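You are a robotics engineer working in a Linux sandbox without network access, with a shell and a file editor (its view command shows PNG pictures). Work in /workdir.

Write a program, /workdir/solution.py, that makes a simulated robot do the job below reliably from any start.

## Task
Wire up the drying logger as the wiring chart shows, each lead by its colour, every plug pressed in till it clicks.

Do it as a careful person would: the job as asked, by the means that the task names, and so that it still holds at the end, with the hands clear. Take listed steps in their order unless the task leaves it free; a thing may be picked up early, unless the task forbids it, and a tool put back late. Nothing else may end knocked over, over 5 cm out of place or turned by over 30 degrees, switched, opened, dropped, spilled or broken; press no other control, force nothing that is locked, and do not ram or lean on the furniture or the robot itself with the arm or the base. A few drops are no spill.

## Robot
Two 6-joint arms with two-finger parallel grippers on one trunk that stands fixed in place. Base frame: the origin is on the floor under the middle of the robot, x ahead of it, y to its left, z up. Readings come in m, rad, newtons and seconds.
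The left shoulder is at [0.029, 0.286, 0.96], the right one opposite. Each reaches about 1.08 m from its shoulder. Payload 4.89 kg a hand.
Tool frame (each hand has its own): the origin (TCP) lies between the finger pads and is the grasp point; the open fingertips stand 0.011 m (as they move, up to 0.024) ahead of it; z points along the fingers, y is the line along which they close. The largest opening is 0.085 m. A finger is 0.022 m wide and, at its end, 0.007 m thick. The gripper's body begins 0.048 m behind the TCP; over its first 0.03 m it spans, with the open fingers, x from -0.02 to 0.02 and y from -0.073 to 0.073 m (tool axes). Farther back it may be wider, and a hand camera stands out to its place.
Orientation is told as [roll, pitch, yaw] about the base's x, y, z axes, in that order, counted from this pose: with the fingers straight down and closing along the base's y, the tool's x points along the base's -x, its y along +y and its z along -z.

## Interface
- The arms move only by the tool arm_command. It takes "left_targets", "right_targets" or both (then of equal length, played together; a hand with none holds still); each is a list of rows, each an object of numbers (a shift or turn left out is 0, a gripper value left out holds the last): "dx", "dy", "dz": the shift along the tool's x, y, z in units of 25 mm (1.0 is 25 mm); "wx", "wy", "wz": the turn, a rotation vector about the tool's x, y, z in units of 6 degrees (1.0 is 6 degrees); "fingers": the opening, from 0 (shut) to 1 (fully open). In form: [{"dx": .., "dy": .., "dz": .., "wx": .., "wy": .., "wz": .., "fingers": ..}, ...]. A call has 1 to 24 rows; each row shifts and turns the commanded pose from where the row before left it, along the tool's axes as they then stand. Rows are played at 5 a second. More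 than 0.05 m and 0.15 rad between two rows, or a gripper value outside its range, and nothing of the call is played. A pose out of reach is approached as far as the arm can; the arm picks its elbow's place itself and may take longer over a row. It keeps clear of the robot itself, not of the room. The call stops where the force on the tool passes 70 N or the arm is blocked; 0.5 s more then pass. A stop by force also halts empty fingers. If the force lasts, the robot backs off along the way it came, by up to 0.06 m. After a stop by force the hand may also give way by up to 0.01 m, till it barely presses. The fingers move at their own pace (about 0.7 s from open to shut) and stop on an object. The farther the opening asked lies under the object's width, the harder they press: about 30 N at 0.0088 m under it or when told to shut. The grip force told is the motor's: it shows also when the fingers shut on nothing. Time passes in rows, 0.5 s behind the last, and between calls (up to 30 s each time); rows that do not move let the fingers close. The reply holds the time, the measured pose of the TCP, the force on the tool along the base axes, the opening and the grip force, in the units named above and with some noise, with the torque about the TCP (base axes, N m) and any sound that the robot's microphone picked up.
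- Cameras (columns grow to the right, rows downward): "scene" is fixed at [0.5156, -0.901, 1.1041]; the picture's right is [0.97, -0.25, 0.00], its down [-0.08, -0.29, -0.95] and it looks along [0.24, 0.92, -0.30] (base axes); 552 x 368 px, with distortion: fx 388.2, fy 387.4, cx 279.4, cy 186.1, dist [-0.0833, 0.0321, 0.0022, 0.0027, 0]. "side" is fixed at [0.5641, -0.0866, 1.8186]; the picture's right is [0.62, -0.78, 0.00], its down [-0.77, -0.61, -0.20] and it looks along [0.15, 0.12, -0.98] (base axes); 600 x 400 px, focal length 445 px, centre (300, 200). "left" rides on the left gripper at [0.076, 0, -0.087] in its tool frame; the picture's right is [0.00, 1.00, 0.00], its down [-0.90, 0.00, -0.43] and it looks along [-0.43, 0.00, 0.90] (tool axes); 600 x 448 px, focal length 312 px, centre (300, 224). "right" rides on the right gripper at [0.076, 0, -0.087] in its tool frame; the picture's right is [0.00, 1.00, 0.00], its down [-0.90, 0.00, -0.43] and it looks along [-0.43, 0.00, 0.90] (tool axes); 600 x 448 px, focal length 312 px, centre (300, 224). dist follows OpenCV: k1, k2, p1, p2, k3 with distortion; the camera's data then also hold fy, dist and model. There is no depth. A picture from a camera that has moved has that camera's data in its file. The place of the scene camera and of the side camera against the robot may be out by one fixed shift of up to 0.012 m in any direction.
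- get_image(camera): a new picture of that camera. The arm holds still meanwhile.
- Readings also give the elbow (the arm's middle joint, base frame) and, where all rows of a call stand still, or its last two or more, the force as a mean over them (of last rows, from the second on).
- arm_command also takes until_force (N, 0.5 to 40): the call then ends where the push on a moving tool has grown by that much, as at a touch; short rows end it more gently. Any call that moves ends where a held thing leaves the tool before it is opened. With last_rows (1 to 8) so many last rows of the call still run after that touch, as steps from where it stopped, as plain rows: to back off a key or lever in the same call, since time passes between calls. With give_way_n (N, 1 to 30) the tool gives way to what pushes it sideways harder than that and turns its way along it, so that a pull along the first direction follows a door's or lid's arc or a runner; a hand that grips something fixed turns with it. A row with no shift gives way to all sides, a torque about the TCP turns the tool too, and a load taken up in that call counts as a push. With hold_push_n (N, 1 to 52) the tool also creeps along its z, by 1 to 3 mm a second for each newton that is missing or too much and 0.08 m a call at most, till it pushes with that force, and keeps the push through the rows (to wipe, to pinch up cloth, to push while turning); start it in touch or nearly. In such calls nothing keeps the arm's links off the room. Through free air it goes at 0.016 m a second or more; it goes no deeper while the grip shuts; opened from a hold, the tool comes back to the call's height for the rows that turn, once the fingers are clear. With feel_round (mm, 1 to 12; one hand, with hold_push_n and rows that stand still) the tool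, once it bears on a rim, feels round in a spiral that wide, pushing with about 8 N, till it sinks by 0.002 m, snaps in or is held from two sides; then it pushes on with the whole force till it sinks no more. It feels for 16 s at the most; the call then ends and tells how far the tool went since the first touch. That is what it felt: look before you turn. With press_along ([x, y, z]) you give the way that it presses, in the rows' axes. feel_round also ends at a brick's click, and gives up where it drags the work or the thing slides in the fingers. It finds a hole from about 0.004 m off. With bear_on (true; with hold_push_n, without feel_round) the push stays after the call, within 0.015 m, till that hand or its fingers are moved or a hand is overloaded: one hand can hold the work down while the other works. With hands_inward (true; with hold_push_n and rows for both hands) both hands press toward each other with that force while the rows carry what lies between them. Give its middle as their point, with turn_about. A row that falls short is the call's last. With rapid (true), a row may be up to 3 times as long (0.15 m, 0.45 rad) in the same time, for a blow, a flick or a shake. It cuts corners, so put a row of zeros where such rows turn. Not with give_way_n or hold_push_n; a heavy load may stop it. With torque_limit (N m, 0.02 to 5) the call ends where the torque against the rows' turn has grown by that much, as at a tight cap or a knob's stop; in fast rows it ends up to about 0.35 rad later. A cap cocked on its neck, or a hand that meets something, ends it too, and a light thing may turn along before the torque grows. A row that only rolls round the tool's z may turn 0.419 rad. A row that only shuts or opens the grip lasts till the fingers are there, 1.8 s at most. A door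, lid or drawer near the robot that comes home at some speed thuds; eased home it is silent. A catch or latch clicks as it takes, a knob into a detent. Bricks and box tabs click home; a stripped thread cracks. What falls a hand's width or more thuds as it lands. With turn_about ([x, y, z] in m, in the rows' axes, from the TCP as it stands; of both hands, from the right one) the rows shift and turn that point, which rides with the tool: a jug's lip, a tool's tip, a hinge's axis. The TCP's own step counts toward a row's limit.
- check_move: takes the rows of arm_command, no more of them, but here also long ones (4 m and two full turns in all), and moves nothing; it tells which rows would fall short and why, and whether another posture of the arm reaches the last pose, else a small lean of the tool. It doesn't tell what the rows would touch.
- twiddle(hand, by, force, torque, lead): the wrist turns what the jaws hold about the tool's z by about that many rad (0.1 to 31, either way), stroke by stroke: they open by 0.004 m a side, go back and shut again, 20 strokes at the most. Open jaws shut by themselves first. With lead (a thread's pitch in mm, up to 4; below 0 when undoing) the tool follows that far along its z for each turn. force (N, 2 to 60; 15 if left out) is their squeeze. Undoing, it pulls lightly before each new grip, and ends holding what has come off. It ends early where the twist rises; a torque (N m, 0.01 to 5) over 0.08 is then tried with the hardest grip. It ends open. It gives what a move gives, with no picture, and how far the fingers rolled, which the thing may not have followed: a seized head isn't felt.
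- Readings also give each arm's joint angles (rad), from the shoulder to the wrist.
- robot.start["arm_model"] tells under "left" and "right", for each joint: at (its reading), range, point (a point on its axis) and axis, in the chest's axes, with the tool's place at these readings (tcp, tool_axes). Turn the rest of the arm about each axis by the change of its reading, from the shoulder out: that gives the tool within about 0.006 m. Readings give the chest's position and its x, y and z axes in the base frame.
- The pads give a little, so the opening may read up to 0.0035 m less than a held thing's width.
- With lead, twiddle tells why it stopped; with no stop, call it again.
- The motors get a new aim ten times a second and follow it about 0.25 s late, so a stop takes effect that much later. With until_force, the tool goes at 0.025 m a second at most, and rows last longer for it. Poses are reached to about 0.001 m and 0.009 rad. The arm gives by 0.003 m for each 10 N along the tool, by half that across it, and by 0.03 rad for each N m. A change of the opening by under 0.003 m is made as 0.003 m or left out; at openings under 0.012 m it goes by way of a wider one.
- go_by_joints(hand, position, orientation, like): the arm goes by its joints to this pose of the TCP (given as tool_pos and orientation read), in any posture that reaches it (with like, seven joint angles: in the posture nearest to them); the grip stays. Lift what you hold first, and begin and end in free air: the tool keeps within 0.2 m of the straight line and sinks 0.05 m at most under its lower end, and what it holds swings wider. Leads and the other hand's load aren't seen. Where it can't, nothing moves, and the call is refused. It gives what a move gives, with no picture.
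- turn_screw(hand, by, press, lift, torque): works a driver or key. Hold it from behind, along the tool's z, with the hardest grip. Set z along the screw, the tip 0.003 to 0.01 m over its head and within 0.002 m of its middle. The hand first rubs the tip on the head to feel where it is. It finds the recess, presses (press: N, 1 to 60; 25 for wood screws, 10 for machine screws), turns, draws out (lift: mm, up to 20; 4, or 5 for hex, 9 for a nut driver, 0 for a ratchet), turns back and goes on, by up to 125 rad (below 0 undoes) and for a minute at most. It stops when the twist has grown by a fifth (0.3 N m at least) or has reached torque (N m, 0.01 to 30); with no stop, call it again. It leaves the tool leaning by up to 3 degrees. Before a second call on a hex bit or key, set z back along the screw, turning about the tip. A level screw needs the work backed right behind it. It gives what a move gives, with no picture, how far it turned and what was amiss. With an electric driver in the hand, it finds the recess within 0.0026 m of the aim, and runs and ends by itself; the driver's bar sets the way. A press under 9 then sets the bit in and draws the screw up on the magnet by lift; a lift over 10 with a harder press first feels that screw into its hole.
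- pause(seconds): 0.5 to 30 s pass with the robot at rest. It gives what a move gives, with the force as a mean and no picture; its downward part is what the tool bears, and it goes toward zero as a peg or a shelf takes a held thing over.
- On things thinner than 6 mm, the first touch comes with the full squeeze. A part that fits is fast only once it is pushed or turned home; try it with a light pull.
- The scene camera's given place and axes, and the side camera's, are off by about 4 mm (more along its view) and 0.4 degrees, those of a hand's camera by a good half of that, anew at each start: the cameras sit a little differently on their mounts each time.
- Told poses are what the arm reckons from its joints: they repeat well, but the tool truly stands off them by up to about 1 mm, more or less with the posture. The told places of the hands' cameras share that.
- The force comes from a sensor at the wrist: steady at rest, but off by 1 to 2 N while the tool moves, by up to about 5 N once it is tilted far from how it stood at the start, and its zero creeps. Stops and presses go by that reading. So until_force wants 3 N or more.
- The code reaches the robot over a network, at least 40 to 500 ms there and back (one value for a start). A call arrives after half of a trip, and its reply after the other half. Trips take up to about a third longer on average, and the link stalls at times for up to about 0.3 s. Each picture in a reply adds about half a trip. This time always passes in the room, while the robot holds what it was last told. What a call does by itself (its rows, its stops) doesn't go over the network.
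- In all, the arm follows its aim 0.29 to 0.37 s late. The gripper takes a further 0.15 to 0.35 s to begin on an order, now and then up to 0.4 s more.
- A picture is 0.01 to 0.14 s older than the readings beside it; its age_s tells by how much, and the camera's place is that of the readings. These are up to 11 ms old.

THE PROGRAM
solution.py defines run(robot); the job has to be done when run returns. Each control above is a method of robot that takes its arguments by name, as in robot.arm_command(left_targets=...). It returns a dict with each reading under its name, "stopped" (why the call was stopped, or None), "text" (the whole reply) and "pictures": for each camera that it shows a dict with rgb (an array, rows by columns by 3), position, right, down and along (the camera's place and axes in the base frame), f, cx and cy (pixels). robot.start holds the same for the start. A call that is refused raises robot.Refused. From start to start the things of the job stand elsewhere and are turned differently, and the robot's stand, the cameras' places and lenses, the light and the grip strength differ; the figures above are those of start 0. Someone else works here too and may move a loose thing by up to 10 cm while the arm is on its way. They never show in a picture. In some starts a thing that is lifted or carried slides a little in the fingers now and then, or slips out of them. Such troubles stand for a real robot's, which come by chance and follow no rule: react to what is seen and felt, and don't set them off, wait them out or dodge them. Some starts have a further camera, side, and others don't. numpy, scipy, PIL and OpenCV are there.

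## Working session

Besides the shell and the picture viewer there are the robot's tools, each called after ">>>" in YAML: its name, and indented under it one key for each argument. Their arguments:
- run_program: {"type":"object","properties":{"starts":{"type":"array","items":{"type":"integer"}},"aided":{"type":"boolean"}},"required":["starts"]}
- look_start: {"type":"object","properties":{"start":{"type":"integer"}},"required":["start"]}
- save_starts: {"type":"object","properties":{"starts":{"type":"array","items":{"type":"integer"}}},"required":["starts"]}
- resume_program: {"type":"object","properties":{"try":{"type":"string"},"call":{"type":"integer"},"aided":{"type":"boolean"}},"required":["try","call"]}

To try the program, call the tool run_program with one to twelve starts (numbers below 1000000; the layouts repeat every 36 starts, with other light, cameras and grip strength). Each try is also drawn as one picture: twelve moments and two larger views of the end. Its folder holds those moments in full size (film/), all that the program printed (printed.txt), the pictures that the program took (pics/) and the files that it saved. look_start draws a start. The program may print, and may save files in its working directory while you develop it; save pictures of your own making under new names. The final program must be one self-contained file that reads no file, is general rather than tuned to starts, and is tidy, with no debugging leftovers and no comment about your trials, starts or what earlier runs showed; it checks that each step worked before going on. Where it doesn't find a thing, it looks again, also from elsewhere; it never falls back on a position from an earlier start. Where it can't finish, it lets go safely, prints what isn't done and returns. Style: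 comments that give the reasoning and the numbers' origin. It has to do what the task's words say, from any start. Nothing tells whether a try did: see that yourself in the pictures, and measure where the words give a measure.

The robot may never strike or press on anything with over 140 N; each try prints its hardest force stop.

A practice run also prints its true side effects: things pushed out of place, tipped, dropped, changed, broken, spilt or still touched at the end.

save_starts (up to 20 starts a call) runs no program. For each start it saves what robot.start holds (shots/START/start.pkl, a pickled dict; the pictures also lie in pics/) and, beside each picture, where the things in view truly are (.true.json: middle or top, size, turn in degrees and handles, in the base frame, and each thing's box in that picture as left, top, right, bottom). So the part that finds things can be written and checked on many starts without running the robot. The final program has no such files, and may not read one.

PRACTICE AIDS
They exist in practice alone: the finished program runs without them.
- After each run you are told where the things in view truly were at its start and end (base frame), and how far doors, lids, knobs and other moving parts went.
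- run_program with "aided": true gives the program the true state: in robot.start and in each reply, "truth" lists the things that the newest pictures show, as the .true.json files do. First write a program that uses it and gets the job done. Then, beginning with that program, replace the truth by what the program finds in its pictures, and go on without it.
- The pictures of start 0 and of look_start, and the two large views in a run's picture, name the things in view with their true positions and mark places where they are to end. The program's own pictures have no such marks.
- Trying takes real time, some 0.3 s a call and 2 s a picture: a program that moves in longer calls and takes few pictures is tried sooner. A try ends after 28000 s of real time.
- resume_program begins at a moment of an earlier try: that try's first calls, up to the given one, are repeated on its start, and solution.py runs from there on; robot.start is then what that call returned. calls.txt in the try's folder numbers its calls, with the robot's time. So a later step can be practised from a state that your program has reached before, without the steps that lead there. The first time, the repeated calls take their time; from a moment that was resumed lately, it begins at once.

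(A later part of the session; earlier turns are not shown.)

View /workdir/v/a.png

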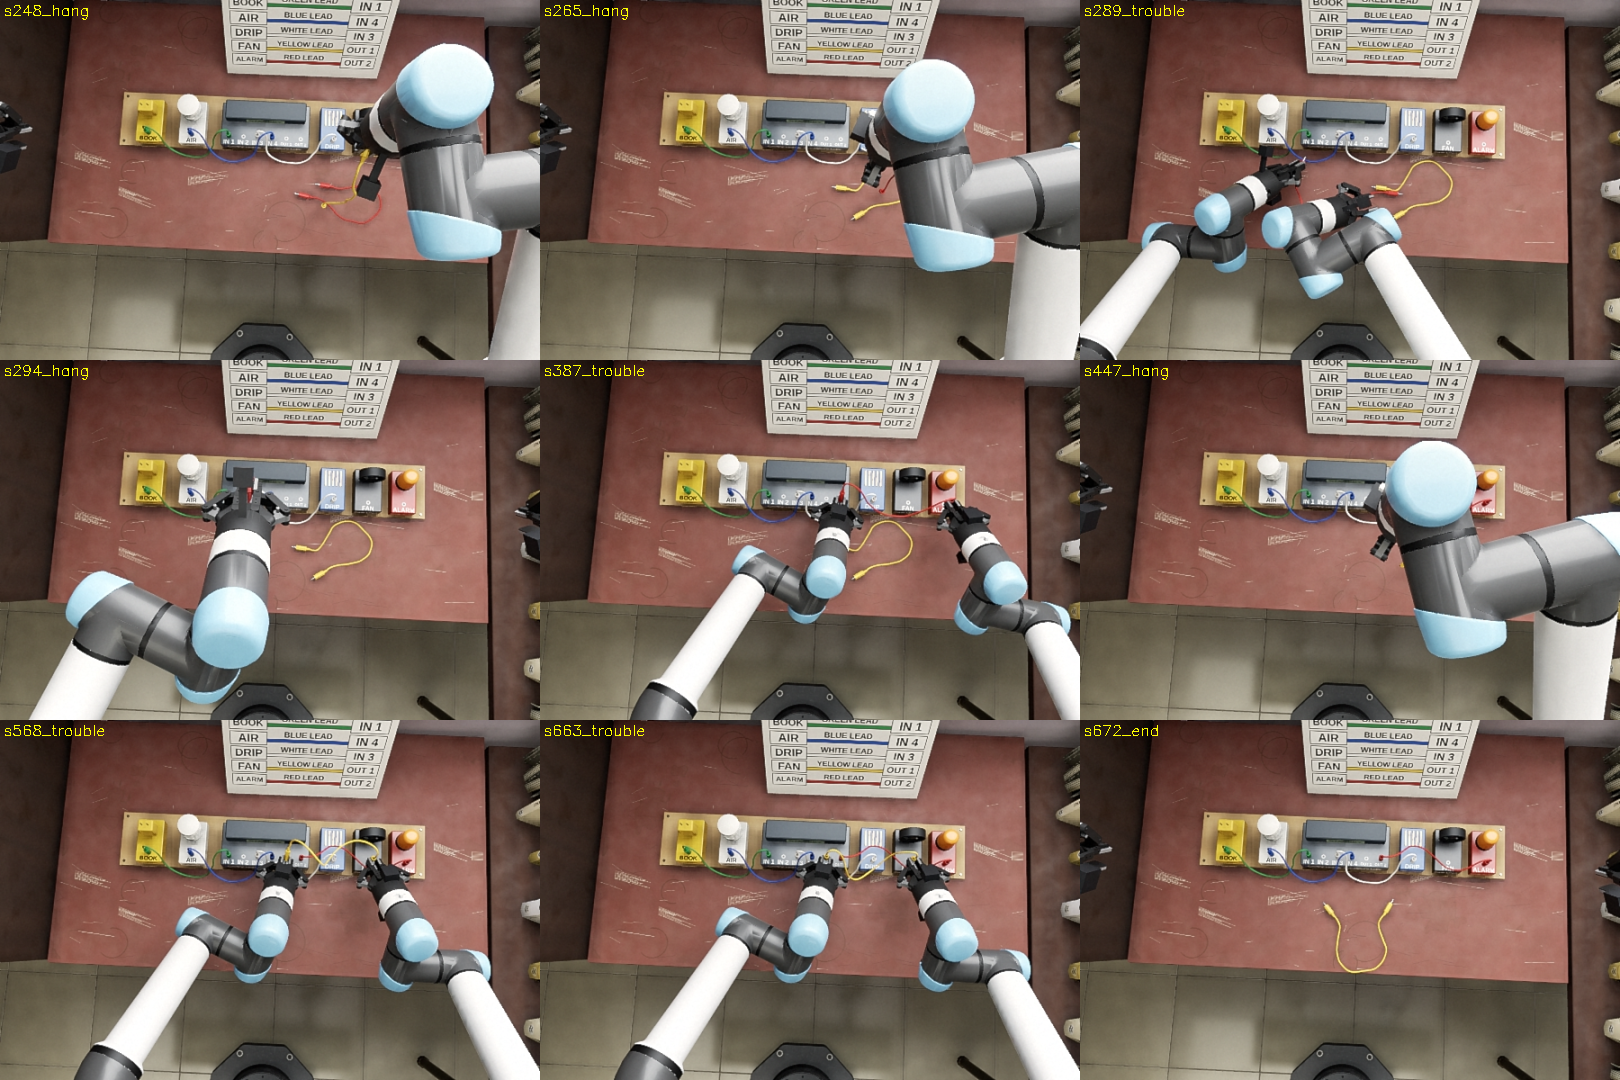

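```bash
cd /workdir && ls -la . src dev runs && wc -l src/*.py dev/*.py && cat src/a_head.py src/b_motion.py src/c_camera.py
```

```text
.:
total 84
drwxr-xr-x  9 agent agent  4096 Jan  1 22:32 .
drwxr-xr-x 22 root  root   4096 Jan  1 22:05 ..
drwxr-xr-x  2 agent agent  4096 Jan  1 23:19 dev
drwxr-xr-x  2 agent agent  4096 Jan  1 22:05 pics
drwxr-xr-x 26 agent agent  4096 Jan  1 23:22 runs
drwxr-xr-x 38 agent agent  4096 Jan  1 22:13 shots
-rw-r--r--  1 agent agent 46654 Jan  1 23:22 solution.py
drwxr-xr-x  2 agent agent  4096 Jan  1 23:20 src
drwxr-xr-x  3 agent agent  4096 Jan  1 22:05 start0
drwxr-xr-x  2 agent agent  4096 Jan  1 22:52 v

dev:
total 120
drwxr-xr-x 2 agent agent 4096 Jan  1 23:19 .
drwxr-xr-x 9 agent agent 4096 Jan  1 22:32 ..
-rw-r--r-- 1 agent agent 3185 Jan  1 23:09 aided.py
-rw-r--r-- 1 agent agent 5555 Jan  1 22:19 base.py
-rw-r--r-- 1 agent agent 1280 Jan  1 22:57 collect.py
-rw-r--r-- 1 agent agent  248 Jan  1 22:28 crop.py
-rw-r--r-- 1 agent agent  801 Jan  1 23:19 data.py
-rw-r--r-- 1 agent agent  850 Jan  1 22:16 e1.py
-rw-r--r-- 1 agent agent 1780 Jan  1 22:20 e2.py
-rw-r--r-- 1 agent agent 1242 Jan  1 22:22 e3.py
-rw-r--r-- 1 agent agent 1491 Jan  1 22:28 e4.py
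-rw-r--r-- 1 agent agent 4359 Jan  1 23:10 fake.py
-rw-r--r-- 1 agent agent  556 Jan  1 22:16 k1.py
-rw-r--r-- 1 agent agent 1568 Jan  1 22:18 m1.py
-rw-r--r-- 1 agent agent 2654 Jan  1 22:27 m2.py
-rw-r--r-- 1 agent agent  455 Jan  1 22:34 m3.py
-rw-r--r-- 1 agent agent  711 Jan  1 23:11 park.py
-rw-r--r-- 1 agent agent  840 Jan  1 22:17 sheet.py
-rw-r--r-- 1 agent agent  828 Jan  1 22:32 survey.py
-rw-r--r-- 1 agent agent 1140 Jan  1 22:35 t_board.py
-rw-r--r-- 1 agent agent  476 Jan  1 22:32 t_kin.py
-rw-r--r-- 1 agent agent  881 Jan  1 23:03 t_plugs.py
-rw-r--r-- 1 agent agent  876 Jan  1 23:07 t_top.py
-rw-r--r-- 1 agent agent  341 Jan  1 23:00 v1.py
-rw-r--r-- 1 agent agent  195 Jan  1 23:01 v2.py
-rw-r--r-- 1 agent agent 1107 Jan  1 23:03 v3.py
-rw-r--r-- 1 agent agent  525 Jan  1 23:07 v4.py
-rw-r--r-- 1 agent agent  397 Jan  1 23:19 v5.py

runs:
total 104
drwxr-xr-x 26 agent agent 4096 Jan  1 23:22 .
drwxr-xr-x  9 agent agent 4096 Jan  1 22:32 ..
drwxr-xr-x  4 agent agent 4096 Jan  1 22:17 003_start0
drwxr-xr-x  4 agent agent 4096 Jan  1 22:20 004_start0
drwxr-xr-x  4 agent agent 4096 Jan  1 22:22 005_start0
drwxr-xr-x  4 agent agent 4096 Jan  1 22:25 006_start0
drwxr-xr-x  4 agent agent 4096 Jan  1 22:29 007_start0
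drwxr-xr-x  4 agent agent 4096 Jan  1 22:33 008_start19
drwxr-xr-x  4 agent agent 4096 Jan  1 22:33 008_start2
drwxr-xr-x  4 agent agent 4096 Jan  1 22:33 008_start28
drwxr-xr-x  4 agent agent 4096 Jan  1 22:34 008_start3
drwxr-xr-x  4 agent agent 4096 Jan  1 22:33 008_start34
drwxr-xr-x  4 agent agent 4096 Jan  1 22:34 008_start35
drwxr-xr-x  4 agent agent 4096 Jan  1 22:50 009_start4
drwxr-xr-x  4 agent agent 4096 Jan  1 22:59 010_start38
drwxr-xr-x  4 agent agent 4096 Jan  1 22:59 010_start39
drwxr-xr-x  4 agent agent 4096 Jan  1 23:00 010_start46
drwxr-xr-x  4 agent agent 4096 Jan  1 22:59 010_start54
drwxr-xr-x  4 agent agent 4096 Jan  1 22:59 010_start55
drwxr-xr-x  4 agent agent 4096 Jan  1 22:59 010_start60
drwxr-xr-x  4 agent agent 4096 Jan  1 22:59 010_start62
drwxr-xr-x  4 agent agent 4096 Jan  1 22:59 010_start66
drwxr-xr-x  4 agent agent 4096 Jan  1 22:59 010_start70
drwxr-xr-x  4 agent agent 4096 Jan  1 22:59 010_start71
drwxr-xr-x  4 agent agent 4096 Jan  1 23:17 011_start55
drwxr-xr-x  4 agent agent 4096 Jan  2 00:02 012_start55

src:
total 64
drwxr-xr-x 2 agent agent  4096 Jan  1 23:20 .
drwxr-xr-x 9 agent agent  4096 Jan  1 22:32 ..
-rw-r--r-- 1 agent agent   282 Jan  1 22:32 a_head.py
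-rw-r--r-- 1 agent agent  7659 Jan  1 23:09 b_motion.py
-rw-r--r-- 1 agent agent  2794 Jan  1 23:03 c_camera.py
-rw-r--r-- 1 agent agent  4359 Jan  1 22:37 d_board.py
-rw-r--r-- 1 agent agent  7229 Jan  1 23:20 e_leads.py
-rw-r--r-- 1 agent agent 21146 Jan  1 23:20 g_job.py
   13 src/a_head.py
  170 src/b_motion.py
   60 src/c_camera.py
   91 src/d_board.py
  136 src/e_leads.py
  432 src/g_job.py
   56 dev/aided.py
   99 dev/base.py
   25 dev/collect.py
    5 dev/crop.py
   15 dev/data.py
   16 dev/e1.py
   32 dev/e2.py
   20 dev/e3.py
   23 dev/e4.py
   77 dev/fake.py
   10 dev/k1.py
   28 dev/m1.py
   46 dev/m2.py
   10 dev/m3.py
   14 dev/park.py
   14 dev/sheet.py
   17 dev/survey.py
   19 dev/t_board.py
    7 dev/t_kin.py
   19 dev/t_plugs.py
   19 dev/t_top.py
    9 dev/v1.py
    6 dev/v2.py
   20 dev/v3.py
   12 dev/v4.py
    7 dev/v5.py
 1527 total
import itertools

import cv2
import numpy as np
from scipy import ndimage
from scipy.optimize import least_squares
from scipy.spatial.transform import Rotation

SIDE = {'left': 1, 'right': -1}
OTHER = {'left': 'right', 'right': 'left'}
UP = np.array([0., 0., 1.])
deg = np.radians


# ---------------------------------------------------------------- arms

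FINGERS_DOWN = np.diag([-1., 1., -1.])
FULL_OPENING = 0.085
ROLL_LIMIT = 3.054  # the last joint's range, from the arm model


def turn(axis, angle):
    return cv2.Rodrigues(np.multiply(axis, angle, dtype=float))[0]


def heading(azimuth):
    return np.array([np.cos(azimuth), np.sin(azimuth), 0.])


def wrap(angle):
    return (angle + np.pi) % (2 * np.pi) - np.pi


def axes_of(aim):
    """Tool axes of an aim [x, y, z, azimuth, lean, roll].

    The fingers lean from straight down toward the azimuth. At roll 0 the camera rides under the
    leaning hand, at roll +-pi on top of it. Aims are interpolated number by number, so the sign
    of the roll decides which way round the wrist goes.
    """
    azimuth, lean, roll = aim[3:]
    return turn(UP, azimuth) @ turn([0, -1, 0], lean) @ FINGERS_DOWN @ turn(UP, roll)


def aim_at(place, azimuth, lean, roll, point=(0., 0., 0.)):
    """The aim that puts a point given in tool axes at a place."""
    aim = np.r_[place, azimuth, lean, roll].astype(float)
    aim[:3] -= axes_of(aim) @ point
    return aim


def raised(aim, height):
    return aim + [0, 0, height, 0, 0, 0]


class Posture:
    """Where the links of an arm are at an aim, in closed form; lengths from the arm model."""

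    def __init__(self, hand, aim):
        mirror = np.array([1., SIDE[hand], 1.])
        aim = aim * np.r_[mirror, SIDE[hand], 1, SIDE[hand]]  # the right arm mirrors the left
        tcp, (x, y, z) = aim[:3], axes_of(aim).T
        shoulder = np.array([0.06, 0.42, 0.96])
        wrist = tcp - 0.242 * z
        dx, dy = (wrist - shoulder)[:2]
        plane = np.arctan2(dy, dx) + np.arcsin(0.134 / np.hypot(dx, dy))
        outward = heading(plane + np.pi / 2)
        link = np.cross(z, outward)
        self.bend = np.linalg.norm(link)  # 0 at the wrist's singularity
        link /= self.bend
        unrolled = axes_of(aim * [1, 1, 1, 1, 1, 0])[:, 1]
        self.roll = np.arctan2(-unrolled @ link, unrolled @ np.cross(link, z)) - aim[5]
        knuckle = wrist - 0.1 * link
        forearm = knuckle + 0.127 * outward
        self.stretch = np.linalg.norm(forearm - shoulder)
        way = (forearm - shoulder) / self.stretch
        along = min(0.425, (0.425 ** 2 - 0.392 ** 2 + self.stretch ** 2) / (2 * self.stretch))
        elbow = shoulder + along * way + np.sqrt(0.425 ** 2 - along ** 2) * np.cross(way, outward)
        # Balls that cover the hand (opened a third) and the arm; radii estimated from pictures.
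        balls = [(tcp + 0.004 * z, 0.03), (tcp - 0.05 * z, 0.05), (tcp - 0.1 * z, 0.05),
                 (tcp + 0.085 * x - 0.098 * z, 0.034), (tcp + 0.05 * x - 0.11 * z, 0.025),
                 (tcp - 0.15 * z, 0.045), (tcp - 0.2 * z, 0.045), (wrist - 0.015 * z, 0.058),
                 (wrist - 0.05 * link, 0.048), (knuckle - 0.015 * link, 0.058),
                 (knuckle + 0.06 * outward, 0.048), (forearm - 0.015 * outward, 0.058)]
        balls += [(forearm + k * (elbow - forearm), 0.055) for k in np.linspace(0.15, 1, 6)]
        self.centres = np.array([centre for centre, _ in balls]) * mirror
        self.radii = np.array([radius for _, radius in balls])

    def reachable(self):
        return self.stretch < 0.805 and self.bend > 0.3 and abs(self.roll) < ROLL_LIMIT - 0.02

    def gap(self, other):
        apart = np.linalg.norm(self.centres[:, None] - other.centres[None], axis=2)
        return (apart - self.radii[:, None] - other.radii[None]).min()


class Arms:
    """Moves the two hands along aims and keeps the newest readings."""

    def __init__(self, robot):
        self.robot = robot
        self.reading = robot.start
        self.aim = {}
        for hand in SIDE:  # the hands start with their fingers down
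            place, axes = self.pose(hand)
            self.aim[hand] = np.r_[place, np.arctan2(-axes[0, 1], axes[1, 1]), 0, 0]

    def pose(self, hand):
        told = Rotation.from_euler('xyz', self.reading[hand + '_orientation']).as_matrix()
        return np.array(self.reading[hand + '_tool_pos']), told @ FINGERS_DOWN

    def point(self, hand, in_tool):
        place, axes = self.pose(hand)
        return place + axes @ in_tool

    def force(self, hand):
        return np.array(self.reading[hand + '_ft_force'])

    def opening(self, hand):
        return self.reading[hand + '_gripper_width']

    def snapped(self):
        return any(sound in str(self.reading.get('heard')) for sound in ('snap', 'click'))

    def path(self, legs, pace=0.04):
        """Both hands' aims, row by row, through legs; a leg is {hand: aim}, pace a row's length."""
        steps = [dict(self.aim)]
        for leg in legs:
            start = steps[-1]
            change = {hand: leg.get(hand, aim) - aim for hand, aim in start.items()}
            count = int(np.ceil(max(max(np.linalg.norm(c[:3]) / pace, np.abs(c[3:]).sum() / 0.13)
                                    for c in change.values())))
            steps += [{hand: start[hand] + change[hand] * k / count for hand in SIDE} for k in range(1, count + 1)]
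        return steps

    def go(self, *legs, pace=0.04, fingers=None, **options):
        """Goes through legs and tells whether it got to their end.

        The rows start from the measured pose, which takes out what earlier moves left over.
        """
        steps = self.path(legs, pace)
        rows = {hand: [] for hand in SIDE if any(hand in leg for leg in legs)}
        poses = {hand: self.pose(hand) for hand in rows}
        for step in steps[1:] or steps:
            spins = {hand: Rotation.from_matrix(poses[hand][1].T @ axes_of(step[hand])).as_rotvec() for hand in rows}
            shifts = {hand: step[hand][:3] - poses[hand][0] for hand in rows}
            parts = 1 + int(max(max(np.linalg.norm(shifts[h]) / 0.049, np.linalg.norm(spins[h]) / 0.148) for h in rows))
            for hand, _ in itertools.product(rows, range(parts)):
                place, axes = poses[hand]
                rows[hand].append(row_of(axes.T @ shifts[hand] / parts, spins[hand] / parts, fingers))
                poses[hand] = place + shifts[hand] / parts, axes @ turn(spins[hand], 1 / parts)
        done = self.play(rows, **options)
        self.aim = steps[-1] if done else min(steps, key=self.distance)
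        return done

    def distance(self, aims):
        return sum(np.linalg.norm(aim[:3] - self.pose(hand)[0]) + 0.1 * np.linalg.norm(axes_of(aim) - self.pose(hand)[1])
                   for hand, aim in aims.items())

    def nudge(self, hand, shift, pace=0.002, **options):
        """Shifts the commanded pose, so that a push which the tool has built up stays."""
        count = 1 + int(np.linalg.norm(shift) / pace)
        done = self.play({hand: [row_of(self.pose(hand)[1].T @ shift / count, np.zeros(3))] * count}, **options)
        self.aim[hand] = np.r_[self.pose(hand)[0], self.aim[hand][3:]]
        return done

    def grip(self, hands, opening):
        self.play({hand: [{'fingers': opening / FULL_OPENING}] for hand in hands})

    def play(self, rows, **options):
        for first in range(0, len(next(iter(rows.values()))), 24):
            part = {hand + '_targets': some[first:first + 24] for hand, some in rows.items()}
            self.reading = self.robot.arm_command(**part, **options)
            if self.reading['stopped']:
                return False
        return True


def row_of(shift, spin, opening=None):
    row = dict(zip(('dx', 'dy', 'dz', 'wx', 'wy', 'wz'), map(float, np.r_[shift / 0.025, spin / deg(6)])))
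    if opening is not None:
        row['fingers'] = opening / FULL_OPENING
    return row

# ---------------------------------------------------------------- pictures

class View:
    """One picture of a hand camera. `mount` is the camera's misfit: shift and turn in its axes."""

    def __init__(self, hand, picture, pose, mount):
        self.hand, self.pose, self.mount = hand, pose, mount
        self.rgb = picture['rgb'].astype(np.float32)
        self.told_place = np.array(picture['position'])
        self.told_axes = np.c_[picture['right'], picture['down'], picture['along']]
        self.focal, self.centre = picture['f'], np.array([picture['cx'], picture['cy']]) - 0.5

    def frame(self, mount=None):
        mount = self.mount if mount is None else mount
        return self.told_place + self.told_axes @ mount[:3], self.told_axes @ turn(mount[3:], 1)

    def project(self, points, mount=None):
        place, axes = self.frame(mount)
        local = (points - place) @ axes
        return self.centre + self.focal * local[..., :2] / np.maximum(local[..., 2:], 1e-3)

    def ray(self, pixel):
        way = self.frame()[1] @ np.r_[(pixel - self.centre) / self.focal, 1]
        return way / np.linalg.norm(way)

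    def sample(self, points, image=None):
        """The picture's values at a grid of points in space, and where they are in view."""
        pixels = self.project(points).astype(np.float32)
        image = self.rgb if image is None else image
        values = cv2.remap(image, pixels[..., 0], pixels[..., 1], cv2.INTER_LINEAR,
                           borderMode=cv2.BORDER_REPLICATE)
        inside = ((pixels > 1) & (pixels < np.array(image.shape[1::-1]) - 2)).all(axis=-1)
        return values, inside

    def behind_hand(self, points):
        """Where the own gripper hides points; its outline at PICK_OPENING, read off a picture."""
        across, down = np.moveaxis((self.project(points) - self.centre) / self.focal, -1, 0)
        return down > np.interp(np.abs(across), [0.19, 0.27, 0.55, 1.1], [0.06, 0.25, 0.26, 0.78])


def grid(origin, rows, columns, down=(1., 0., 0.), across=(0., 1., 0.)):
    return (np.asarray(origin) + np.multiply.outer(rows, down)[:, None]
            + np.multiply.outer(columns, across)[None])


def span(half, step):
    return np.arange(-round(half / step), round(half / step) + 1) * step


def peak(scores):
    """Row and column of the highest score, to a fraction of a cell, and that score."""
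    cell = np.array(np.unravel_index(scores.argmax(), scores.shape))
    fine = cell.astype(float)
    for axis, step in enumerate(np.eye(2, dtype=int)):
        if 0 < cell[axis] < scores.shape[axis] - 1:
            before, at, after = (scores[tuple(cell + k * step)] for k in (-1, 0, 1))
            fine[axis] += 0.5 * (before - after) / min(before - 2 * at + after, -1e-9)
    return fine, scores.max()
```

```bash
cd /workdir && cat src/d_board.py src/e_leads.py
```

```text
# ---------------------------------------------------------------- the board

# The labelled sockets, measured on the board: metres to the left of the logger's middle, and
# the height of the housing's top over the table.
SOCKETS = {'BOOK': (0.31, 0.046), 'AIR': (0.195, 0.046), 'IN 1': (0.095, 0.05),
           'IN 2': (0.057, 0.05), 'IN 3': (0.019, 0.05), 'IN 4': (-0.019, 0.05),
           'OUT 1': (-0.057, 0.05), 'OUT 2': (-0.095, 0.05), 'DRIP': (-0.18, 0.046),
           'FAN': (-0.275, 0.046), 'ALARM': (-0.37, 0.046)}
TABLE_GUESS = 0.74


def ring_scores(view, points, step):
    """How much each grid point looks like a socket: a 4 mm hole in a brighter 10 mm ring."""
    grey, inside = view.sample(points, view.rgb.mean(axis=2))
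    radius = np.hypot(*np.meshgrid(span(0.004, step), span(0.004, step)))
    disc = (radius <= 0.0038).astype(np.float32)
    ring = np.clip((radius - 0.0012) / 0.0014, 0, 1).astype(np.float32)
    ring = (ring - np.average(ring, weights=disc)) * disc
    grey -= grey.mean()
    spread = cv2.filter2D(grey ** 2, -1, disc) - cv2.filter2D(grey, -1, disc) ** 2 / disc.sum()
    # The added 3 grey levels keep mere grain from scoring.
    scores = cv2.filter2D(grey, -1, ring / np.linalg.norm(ring)) / np.sqrt(spread + 9 * disc.sum())
    return scores * cv2.erode(inside.astype(np.uint8), disc.astype(np.uint8), borderValue=0)


def find_ring(view, place, reach):
    """The socket within reach of a place, at that place's height, or None."""
    way = place - view.frame()[0]
    if way[2] > -0.28 * np.linalg.norm(way):  # too flat a view to show a ring
        return None
    step = 0.00025
    offsets = span(reach + 0.004, step)
    cell, score = peak(ring_scores(view, grid(place, offsets, offsets), step))
    shift = offsets[0] + cell * step
    return place + np.r_[shift, 0] if score > 0.88 and np.abs(shift).max() < reach - step else None


class Board:
    """The row of sockets and the hand cameras' misfits, fitted together to all rings seen."""

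    def __init__(self):
        self.pose = None  # x, y of the logger's middle socket line, table height, turn
        self.mount = {hand: np.zeros(6) for hand in SIDE}
        self.sightings = []

    def socket(self, name, pose=None):
        pose = self.pose if pose is None else pose
        left, height = SOCKETS[name]
        return pose[:3] + left * heading(pose[3] + np.pi / 2) + height * UP

    def locate(self, views):
        """Slides the row over the pictures till most sockets fall on rings."""
        step, xs, ys = 0.001, np.arange(0.72, 1.04, 0.001), np.arange(-0.62, 0.62, 0.001)
        points = grid([0, 0, TABLE_GUESS + 0.048], xs, ys)
        rings = np.max([ring_scores(view, points, step) for view in views], axis=0)
        # Widened by the cameras' error, so that both hands' pictures agree.
        rings = cv2.GaussianBlur(cv2.dilate(np.clip(rings - 0.6, 0, 1), np.ones((7, 7))), (0, 0), 1.5)
        best = 0
        for angle in deg(np.arange(-15, 15.1, 0.4)):
            total = sum(np.roll(rings, -np.round(left * heading(angle + np.pi / 2)[:2] / step).astype(int), (0, 1))
                        for left, _ in SOCKETS.values())
            cell, score = peak(total)
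            if score > best:
                best, self.pose = score, np.r_[[xs[0], ys[0]] + cell * step, TABLE_GUESS, angle]
        return best

    def add(self, view, reach):
        for name in SOCKETS:
            ring = find_ring(view, self.socket(name), reach)
            if ring is not None:
                self.sightings.append((view, name, view.project(ring)))

    def fit(self):
        """Priors: a hand camera sits about 2 mm and 0.25 degrees off its told place."""
        prior = np.tile([0.002] * 3 + [0.004] * 3, 2)

        def misfit(x):
            mounts = dict(zip(SIDE, x[4:].reshape(2, 6)))
            errors = [view.project(self.socket(name, x[:4]), mounts[view.hand]) - pixel
                      for view, name, pixel in self.sightings]
            return np.r_[np.ravel(errors) / 0.4, x[4:] / prior]

        start = np.r_[self.pose, self.mount['left'], self.mount['right']]
        x = least_squares(misfit, start, loss='soft_l1', x_scale=0.001).x
        self.pose = x[:4]
        self.mount['left'][:], self.mount['right'][:] = x[4:].reshape(2, 6)

    @property
    def table(self):
        return self.pose[2]


# ---------------------------------------------------------------- the leads on the table

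COLOURS = ('blue', 'green', 'white', 'red', 'yellow')
# A plug, measured in pictures: a six-sided body 28 mm long and 13 mm wide that lies with its axis
# 5.6 mm over the table, a 14 mm pin ahead of it and a boot behind. The cord is 5 mm thick.
AXIS_HEIGHT = 0.0056
TIP = 0.028  # from the body's middle
CELL = 0.001


class Plug:
    """A plug that lies on the table: its body's middle and the way its pin points."""

    def __init__(self, colour, centre, azimuth):
        self.colour, self.centre, self.azimuth = colour, np.array(centre), azimuth

    def turned(self, angle):
        return Plug(self.colour, self.centre, self.azimuth + angle)

    def points(self, along, across):
        return grid(self.centre, along, across, heading(self.azimuth), heading(self.azimuth + np.pi / 2))

    def offset(self, place):
        """How far a place lies ahead of the plug and to its left."""
        return ((place - self.centre) @ turn(UP, self.azimuth))[:2]


def tints(rgb):
    """How far a colour leans toward each lead's, in grey levels."""
    red, green, blue = np.moveaxis(np.float32(rgb), -1, 0)
    yellow = np.maximum(np.minimum(red, green) - blue, 0)
    return {'blue': np.maximum(blue - np.maximum(red, green), 0),
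            'green': np.maximum(green - np.maximum(red, blue), 0),
            'white': np.minimum(np.minimum(red, green), blue) - 0.5 * yellow,
            'red': red - 1.3 * np.maximum(green, blue),  # the factor cancels most of the table's red
            'yellow': yellow}


def disc(width):
    return cv2.getStructuringElement(cv2.MORPH_ELLIPSE, (width, width))


class Table:
    """The table from its front edge up to the board, seen from above, and the leads on it."""

    def __init__(self, views, board, colours):
        self.corner = board.pose[:3] + [-0.284, -0.62, AXIS_HEIGHT]
        points = grid(self.corner, np.arange(0, 0.27, CELL), np.arange(0, 1.2, CELL))
        before_board = (points - board.pose[:3]) @ heading(board.pose[3]) < -0.037
        nearest = np.full(points.shape[:2], np.inf)
        self.maps = {colour: np.zeros(nearest.shape, np.float32) for colour in COLOURS}
        for view in views:
            rgb, seen = view.sample(points)
            distance = np.linalg.norm(points - view.frame()[0], axis=-1)
            seen &= before_board & ~view.behind_hand(points) & (distance < 0.6)
            if not seen.any():
                continue
            # A median over 5 cm holds the bare table's colour and its glare, but no lead.
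            rgb[~seen] = np.median(rgb[seen], axis=0)
            bare = cv2.medianBlur(rgb.astype(np.uint8), 51)
            here, ground, level = tints(rgb), tints(bare), bare.mean(axis=2) + 10
            seen &= distance < nearest
            nearest[seen] = distance[seen]
            for colour in COLOURS:
                self.maps[colour][seen] = (np.maximum(here[colour] - ground[colour], 0) / level)[seen]
        self.plugs = {colour: self.find_plugs(colour) for colour in colours}
        # Each cell goes to the lead that shows most in it, measured against that lead's plugs.
        self.shares = {colour: self.maps[colour] / min([p.level for p in self.plugs.get(colour, [])], default=0.9)
                       for colour in COLOURS}
        most = np.max(list(self.shares.values()), axis=0).clip(min=0.4)
        self.masks = {colour: cv2.morphologyEx(np.uint8(share >= most), cv2.MORPH_OPEN, disc(3))  # drops scratches
                      for colour, share in self.shares.items()}

    def at(self, image, points, order=1):
        cells = np.moveaxis((points[..., :2] - self.corner[:2]) / CELL, -1, 0)
        return ndimage.map_coordinates(np.float32(image), cells, order=order)

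    def find_plugs(self, colour):
        """Up to two plugs of a colour: blobs too thick for a cord, then judged by their shape."""
        thick = cv2.GaussianBlur(cv2.morphologyEx(self.maps[colour], cv2.MORPH_OPEN, disc(7)), (0, 0), 4)
        found = []
        for _ in range(8):
            cell = np.unravel_index(thick.argmax(), thick.shape)
            if thick[cell] < 0.1:
                break
            cv2.circle(thick, (int(cell[1]), int(cell[0])), 13, 0, -1)
            plug = Plug(colour, self.corner + np.r_[cell, 0] * CELL, 0)
            self.fit(plug, span(0.01, 0.002), deg(np.arange(0, 360, 10)))
            self.fit(plug, span(0.003, 0.0005), deg(np.arange(-8, 9, 2)))
            found.append(plug)
        kept = []
        for plug in sorted(found, key=lambda plug: -plug.score):
            same = any((np.abs(other.offset(plug.centre)) < [0.035, 0.009]).all() for other in kept)
            faint = plug.level < max([0.2] + [0.4 * other.level for other in kept])
            if plug.score > 0.35 * plug.level and not same and not faint:
                kept.append(plug)
        return kept[:2]

    def fit(self, plug, shifts, turns):
        """Moves a plug to where its body and boot are filled and their surroundings are not."""
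        poses = np.array(list(itertools.product(shifts, shifts, turns))) + np.r_[plug.centre[:2], plug.azimuth]

        def mean(along, across):  # in mm from the body's middle
            spots = np.add.outer(along, 1j * np.array(across)).ravel() / 1000
            places = (poses[:, 0] + 1j * poses[:, 1])[:, None] + np.exp(1j * poses[:, 2:]) * spots
            return self.at(self.maps[plug.colour], np.dstack([places.real, places.imag])).mean(axis=1)

        body = np.array([mean(np.linspace(2, 14, 5) * u, [3.5 * v, 5 * v]) for u in (-1, 1) for v in (-1, 1)])
        boot = mean([-18, -21, -24, -27], [-1, 1])
        flanks = np.array([mean(np.linspace(-12, 12, 5), [8 * v, 10 * v]) for v in (-1, 1)])
        ends = (mean([16, 18, 20], [-4.5, 4.5]) + mean([-17, -19, -22, -26], [-6, 6])) / 2
        best = (body.mean(axis=0) + 0.3 * boot - 0.5 * flanks.mean(axis=0) - 0.5 * ends).argmax()
        plug.centre[:2], plug.azimuth = poses[best, :2], wrap(poses[best, 2])
        plug.level = body[:, best].mean()
        plug.score = min(body[:, best].min(), 1.5 * boot[best]) - (flanks[:, best].min() + ends[best]) / 2

    def unbroken(self, colour):
        """How well a lead shows at its weakest between its plugs: near 0 under another lead."""
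        share = self.shares[colour].copy()
        share[0] = 1  # a loop may hang over the front edge
        centres = np.array([plug.centre for plug in self.plugs[colour]])
        for least in np.arange(0.5, 0.04, -0.05):
            parts = self.at(ndimage.label(share > least, np.ones((3, 3)))[0], centres, 0)
            if len(parts) == 2 and parts[0] == parts[1] > 0:
                return least
        return 0.

    def crowding(self, plug, along, reach=0.02):
        """Square millimetres of cords and other plugs beside a stretch of a plug."""
        across = span(reach, CELL)
        points = plug.points(np.arange(*along, CELL), across)
        # Seen at a slant, the plug's own body may look up to 22 mm wide.
        return sum(self.at(mask, points)[:, np.abs(across) > (0.011 if colour == plug.colour else 0.005)].sum()
                   for colour, mask in self.masks.items())
```

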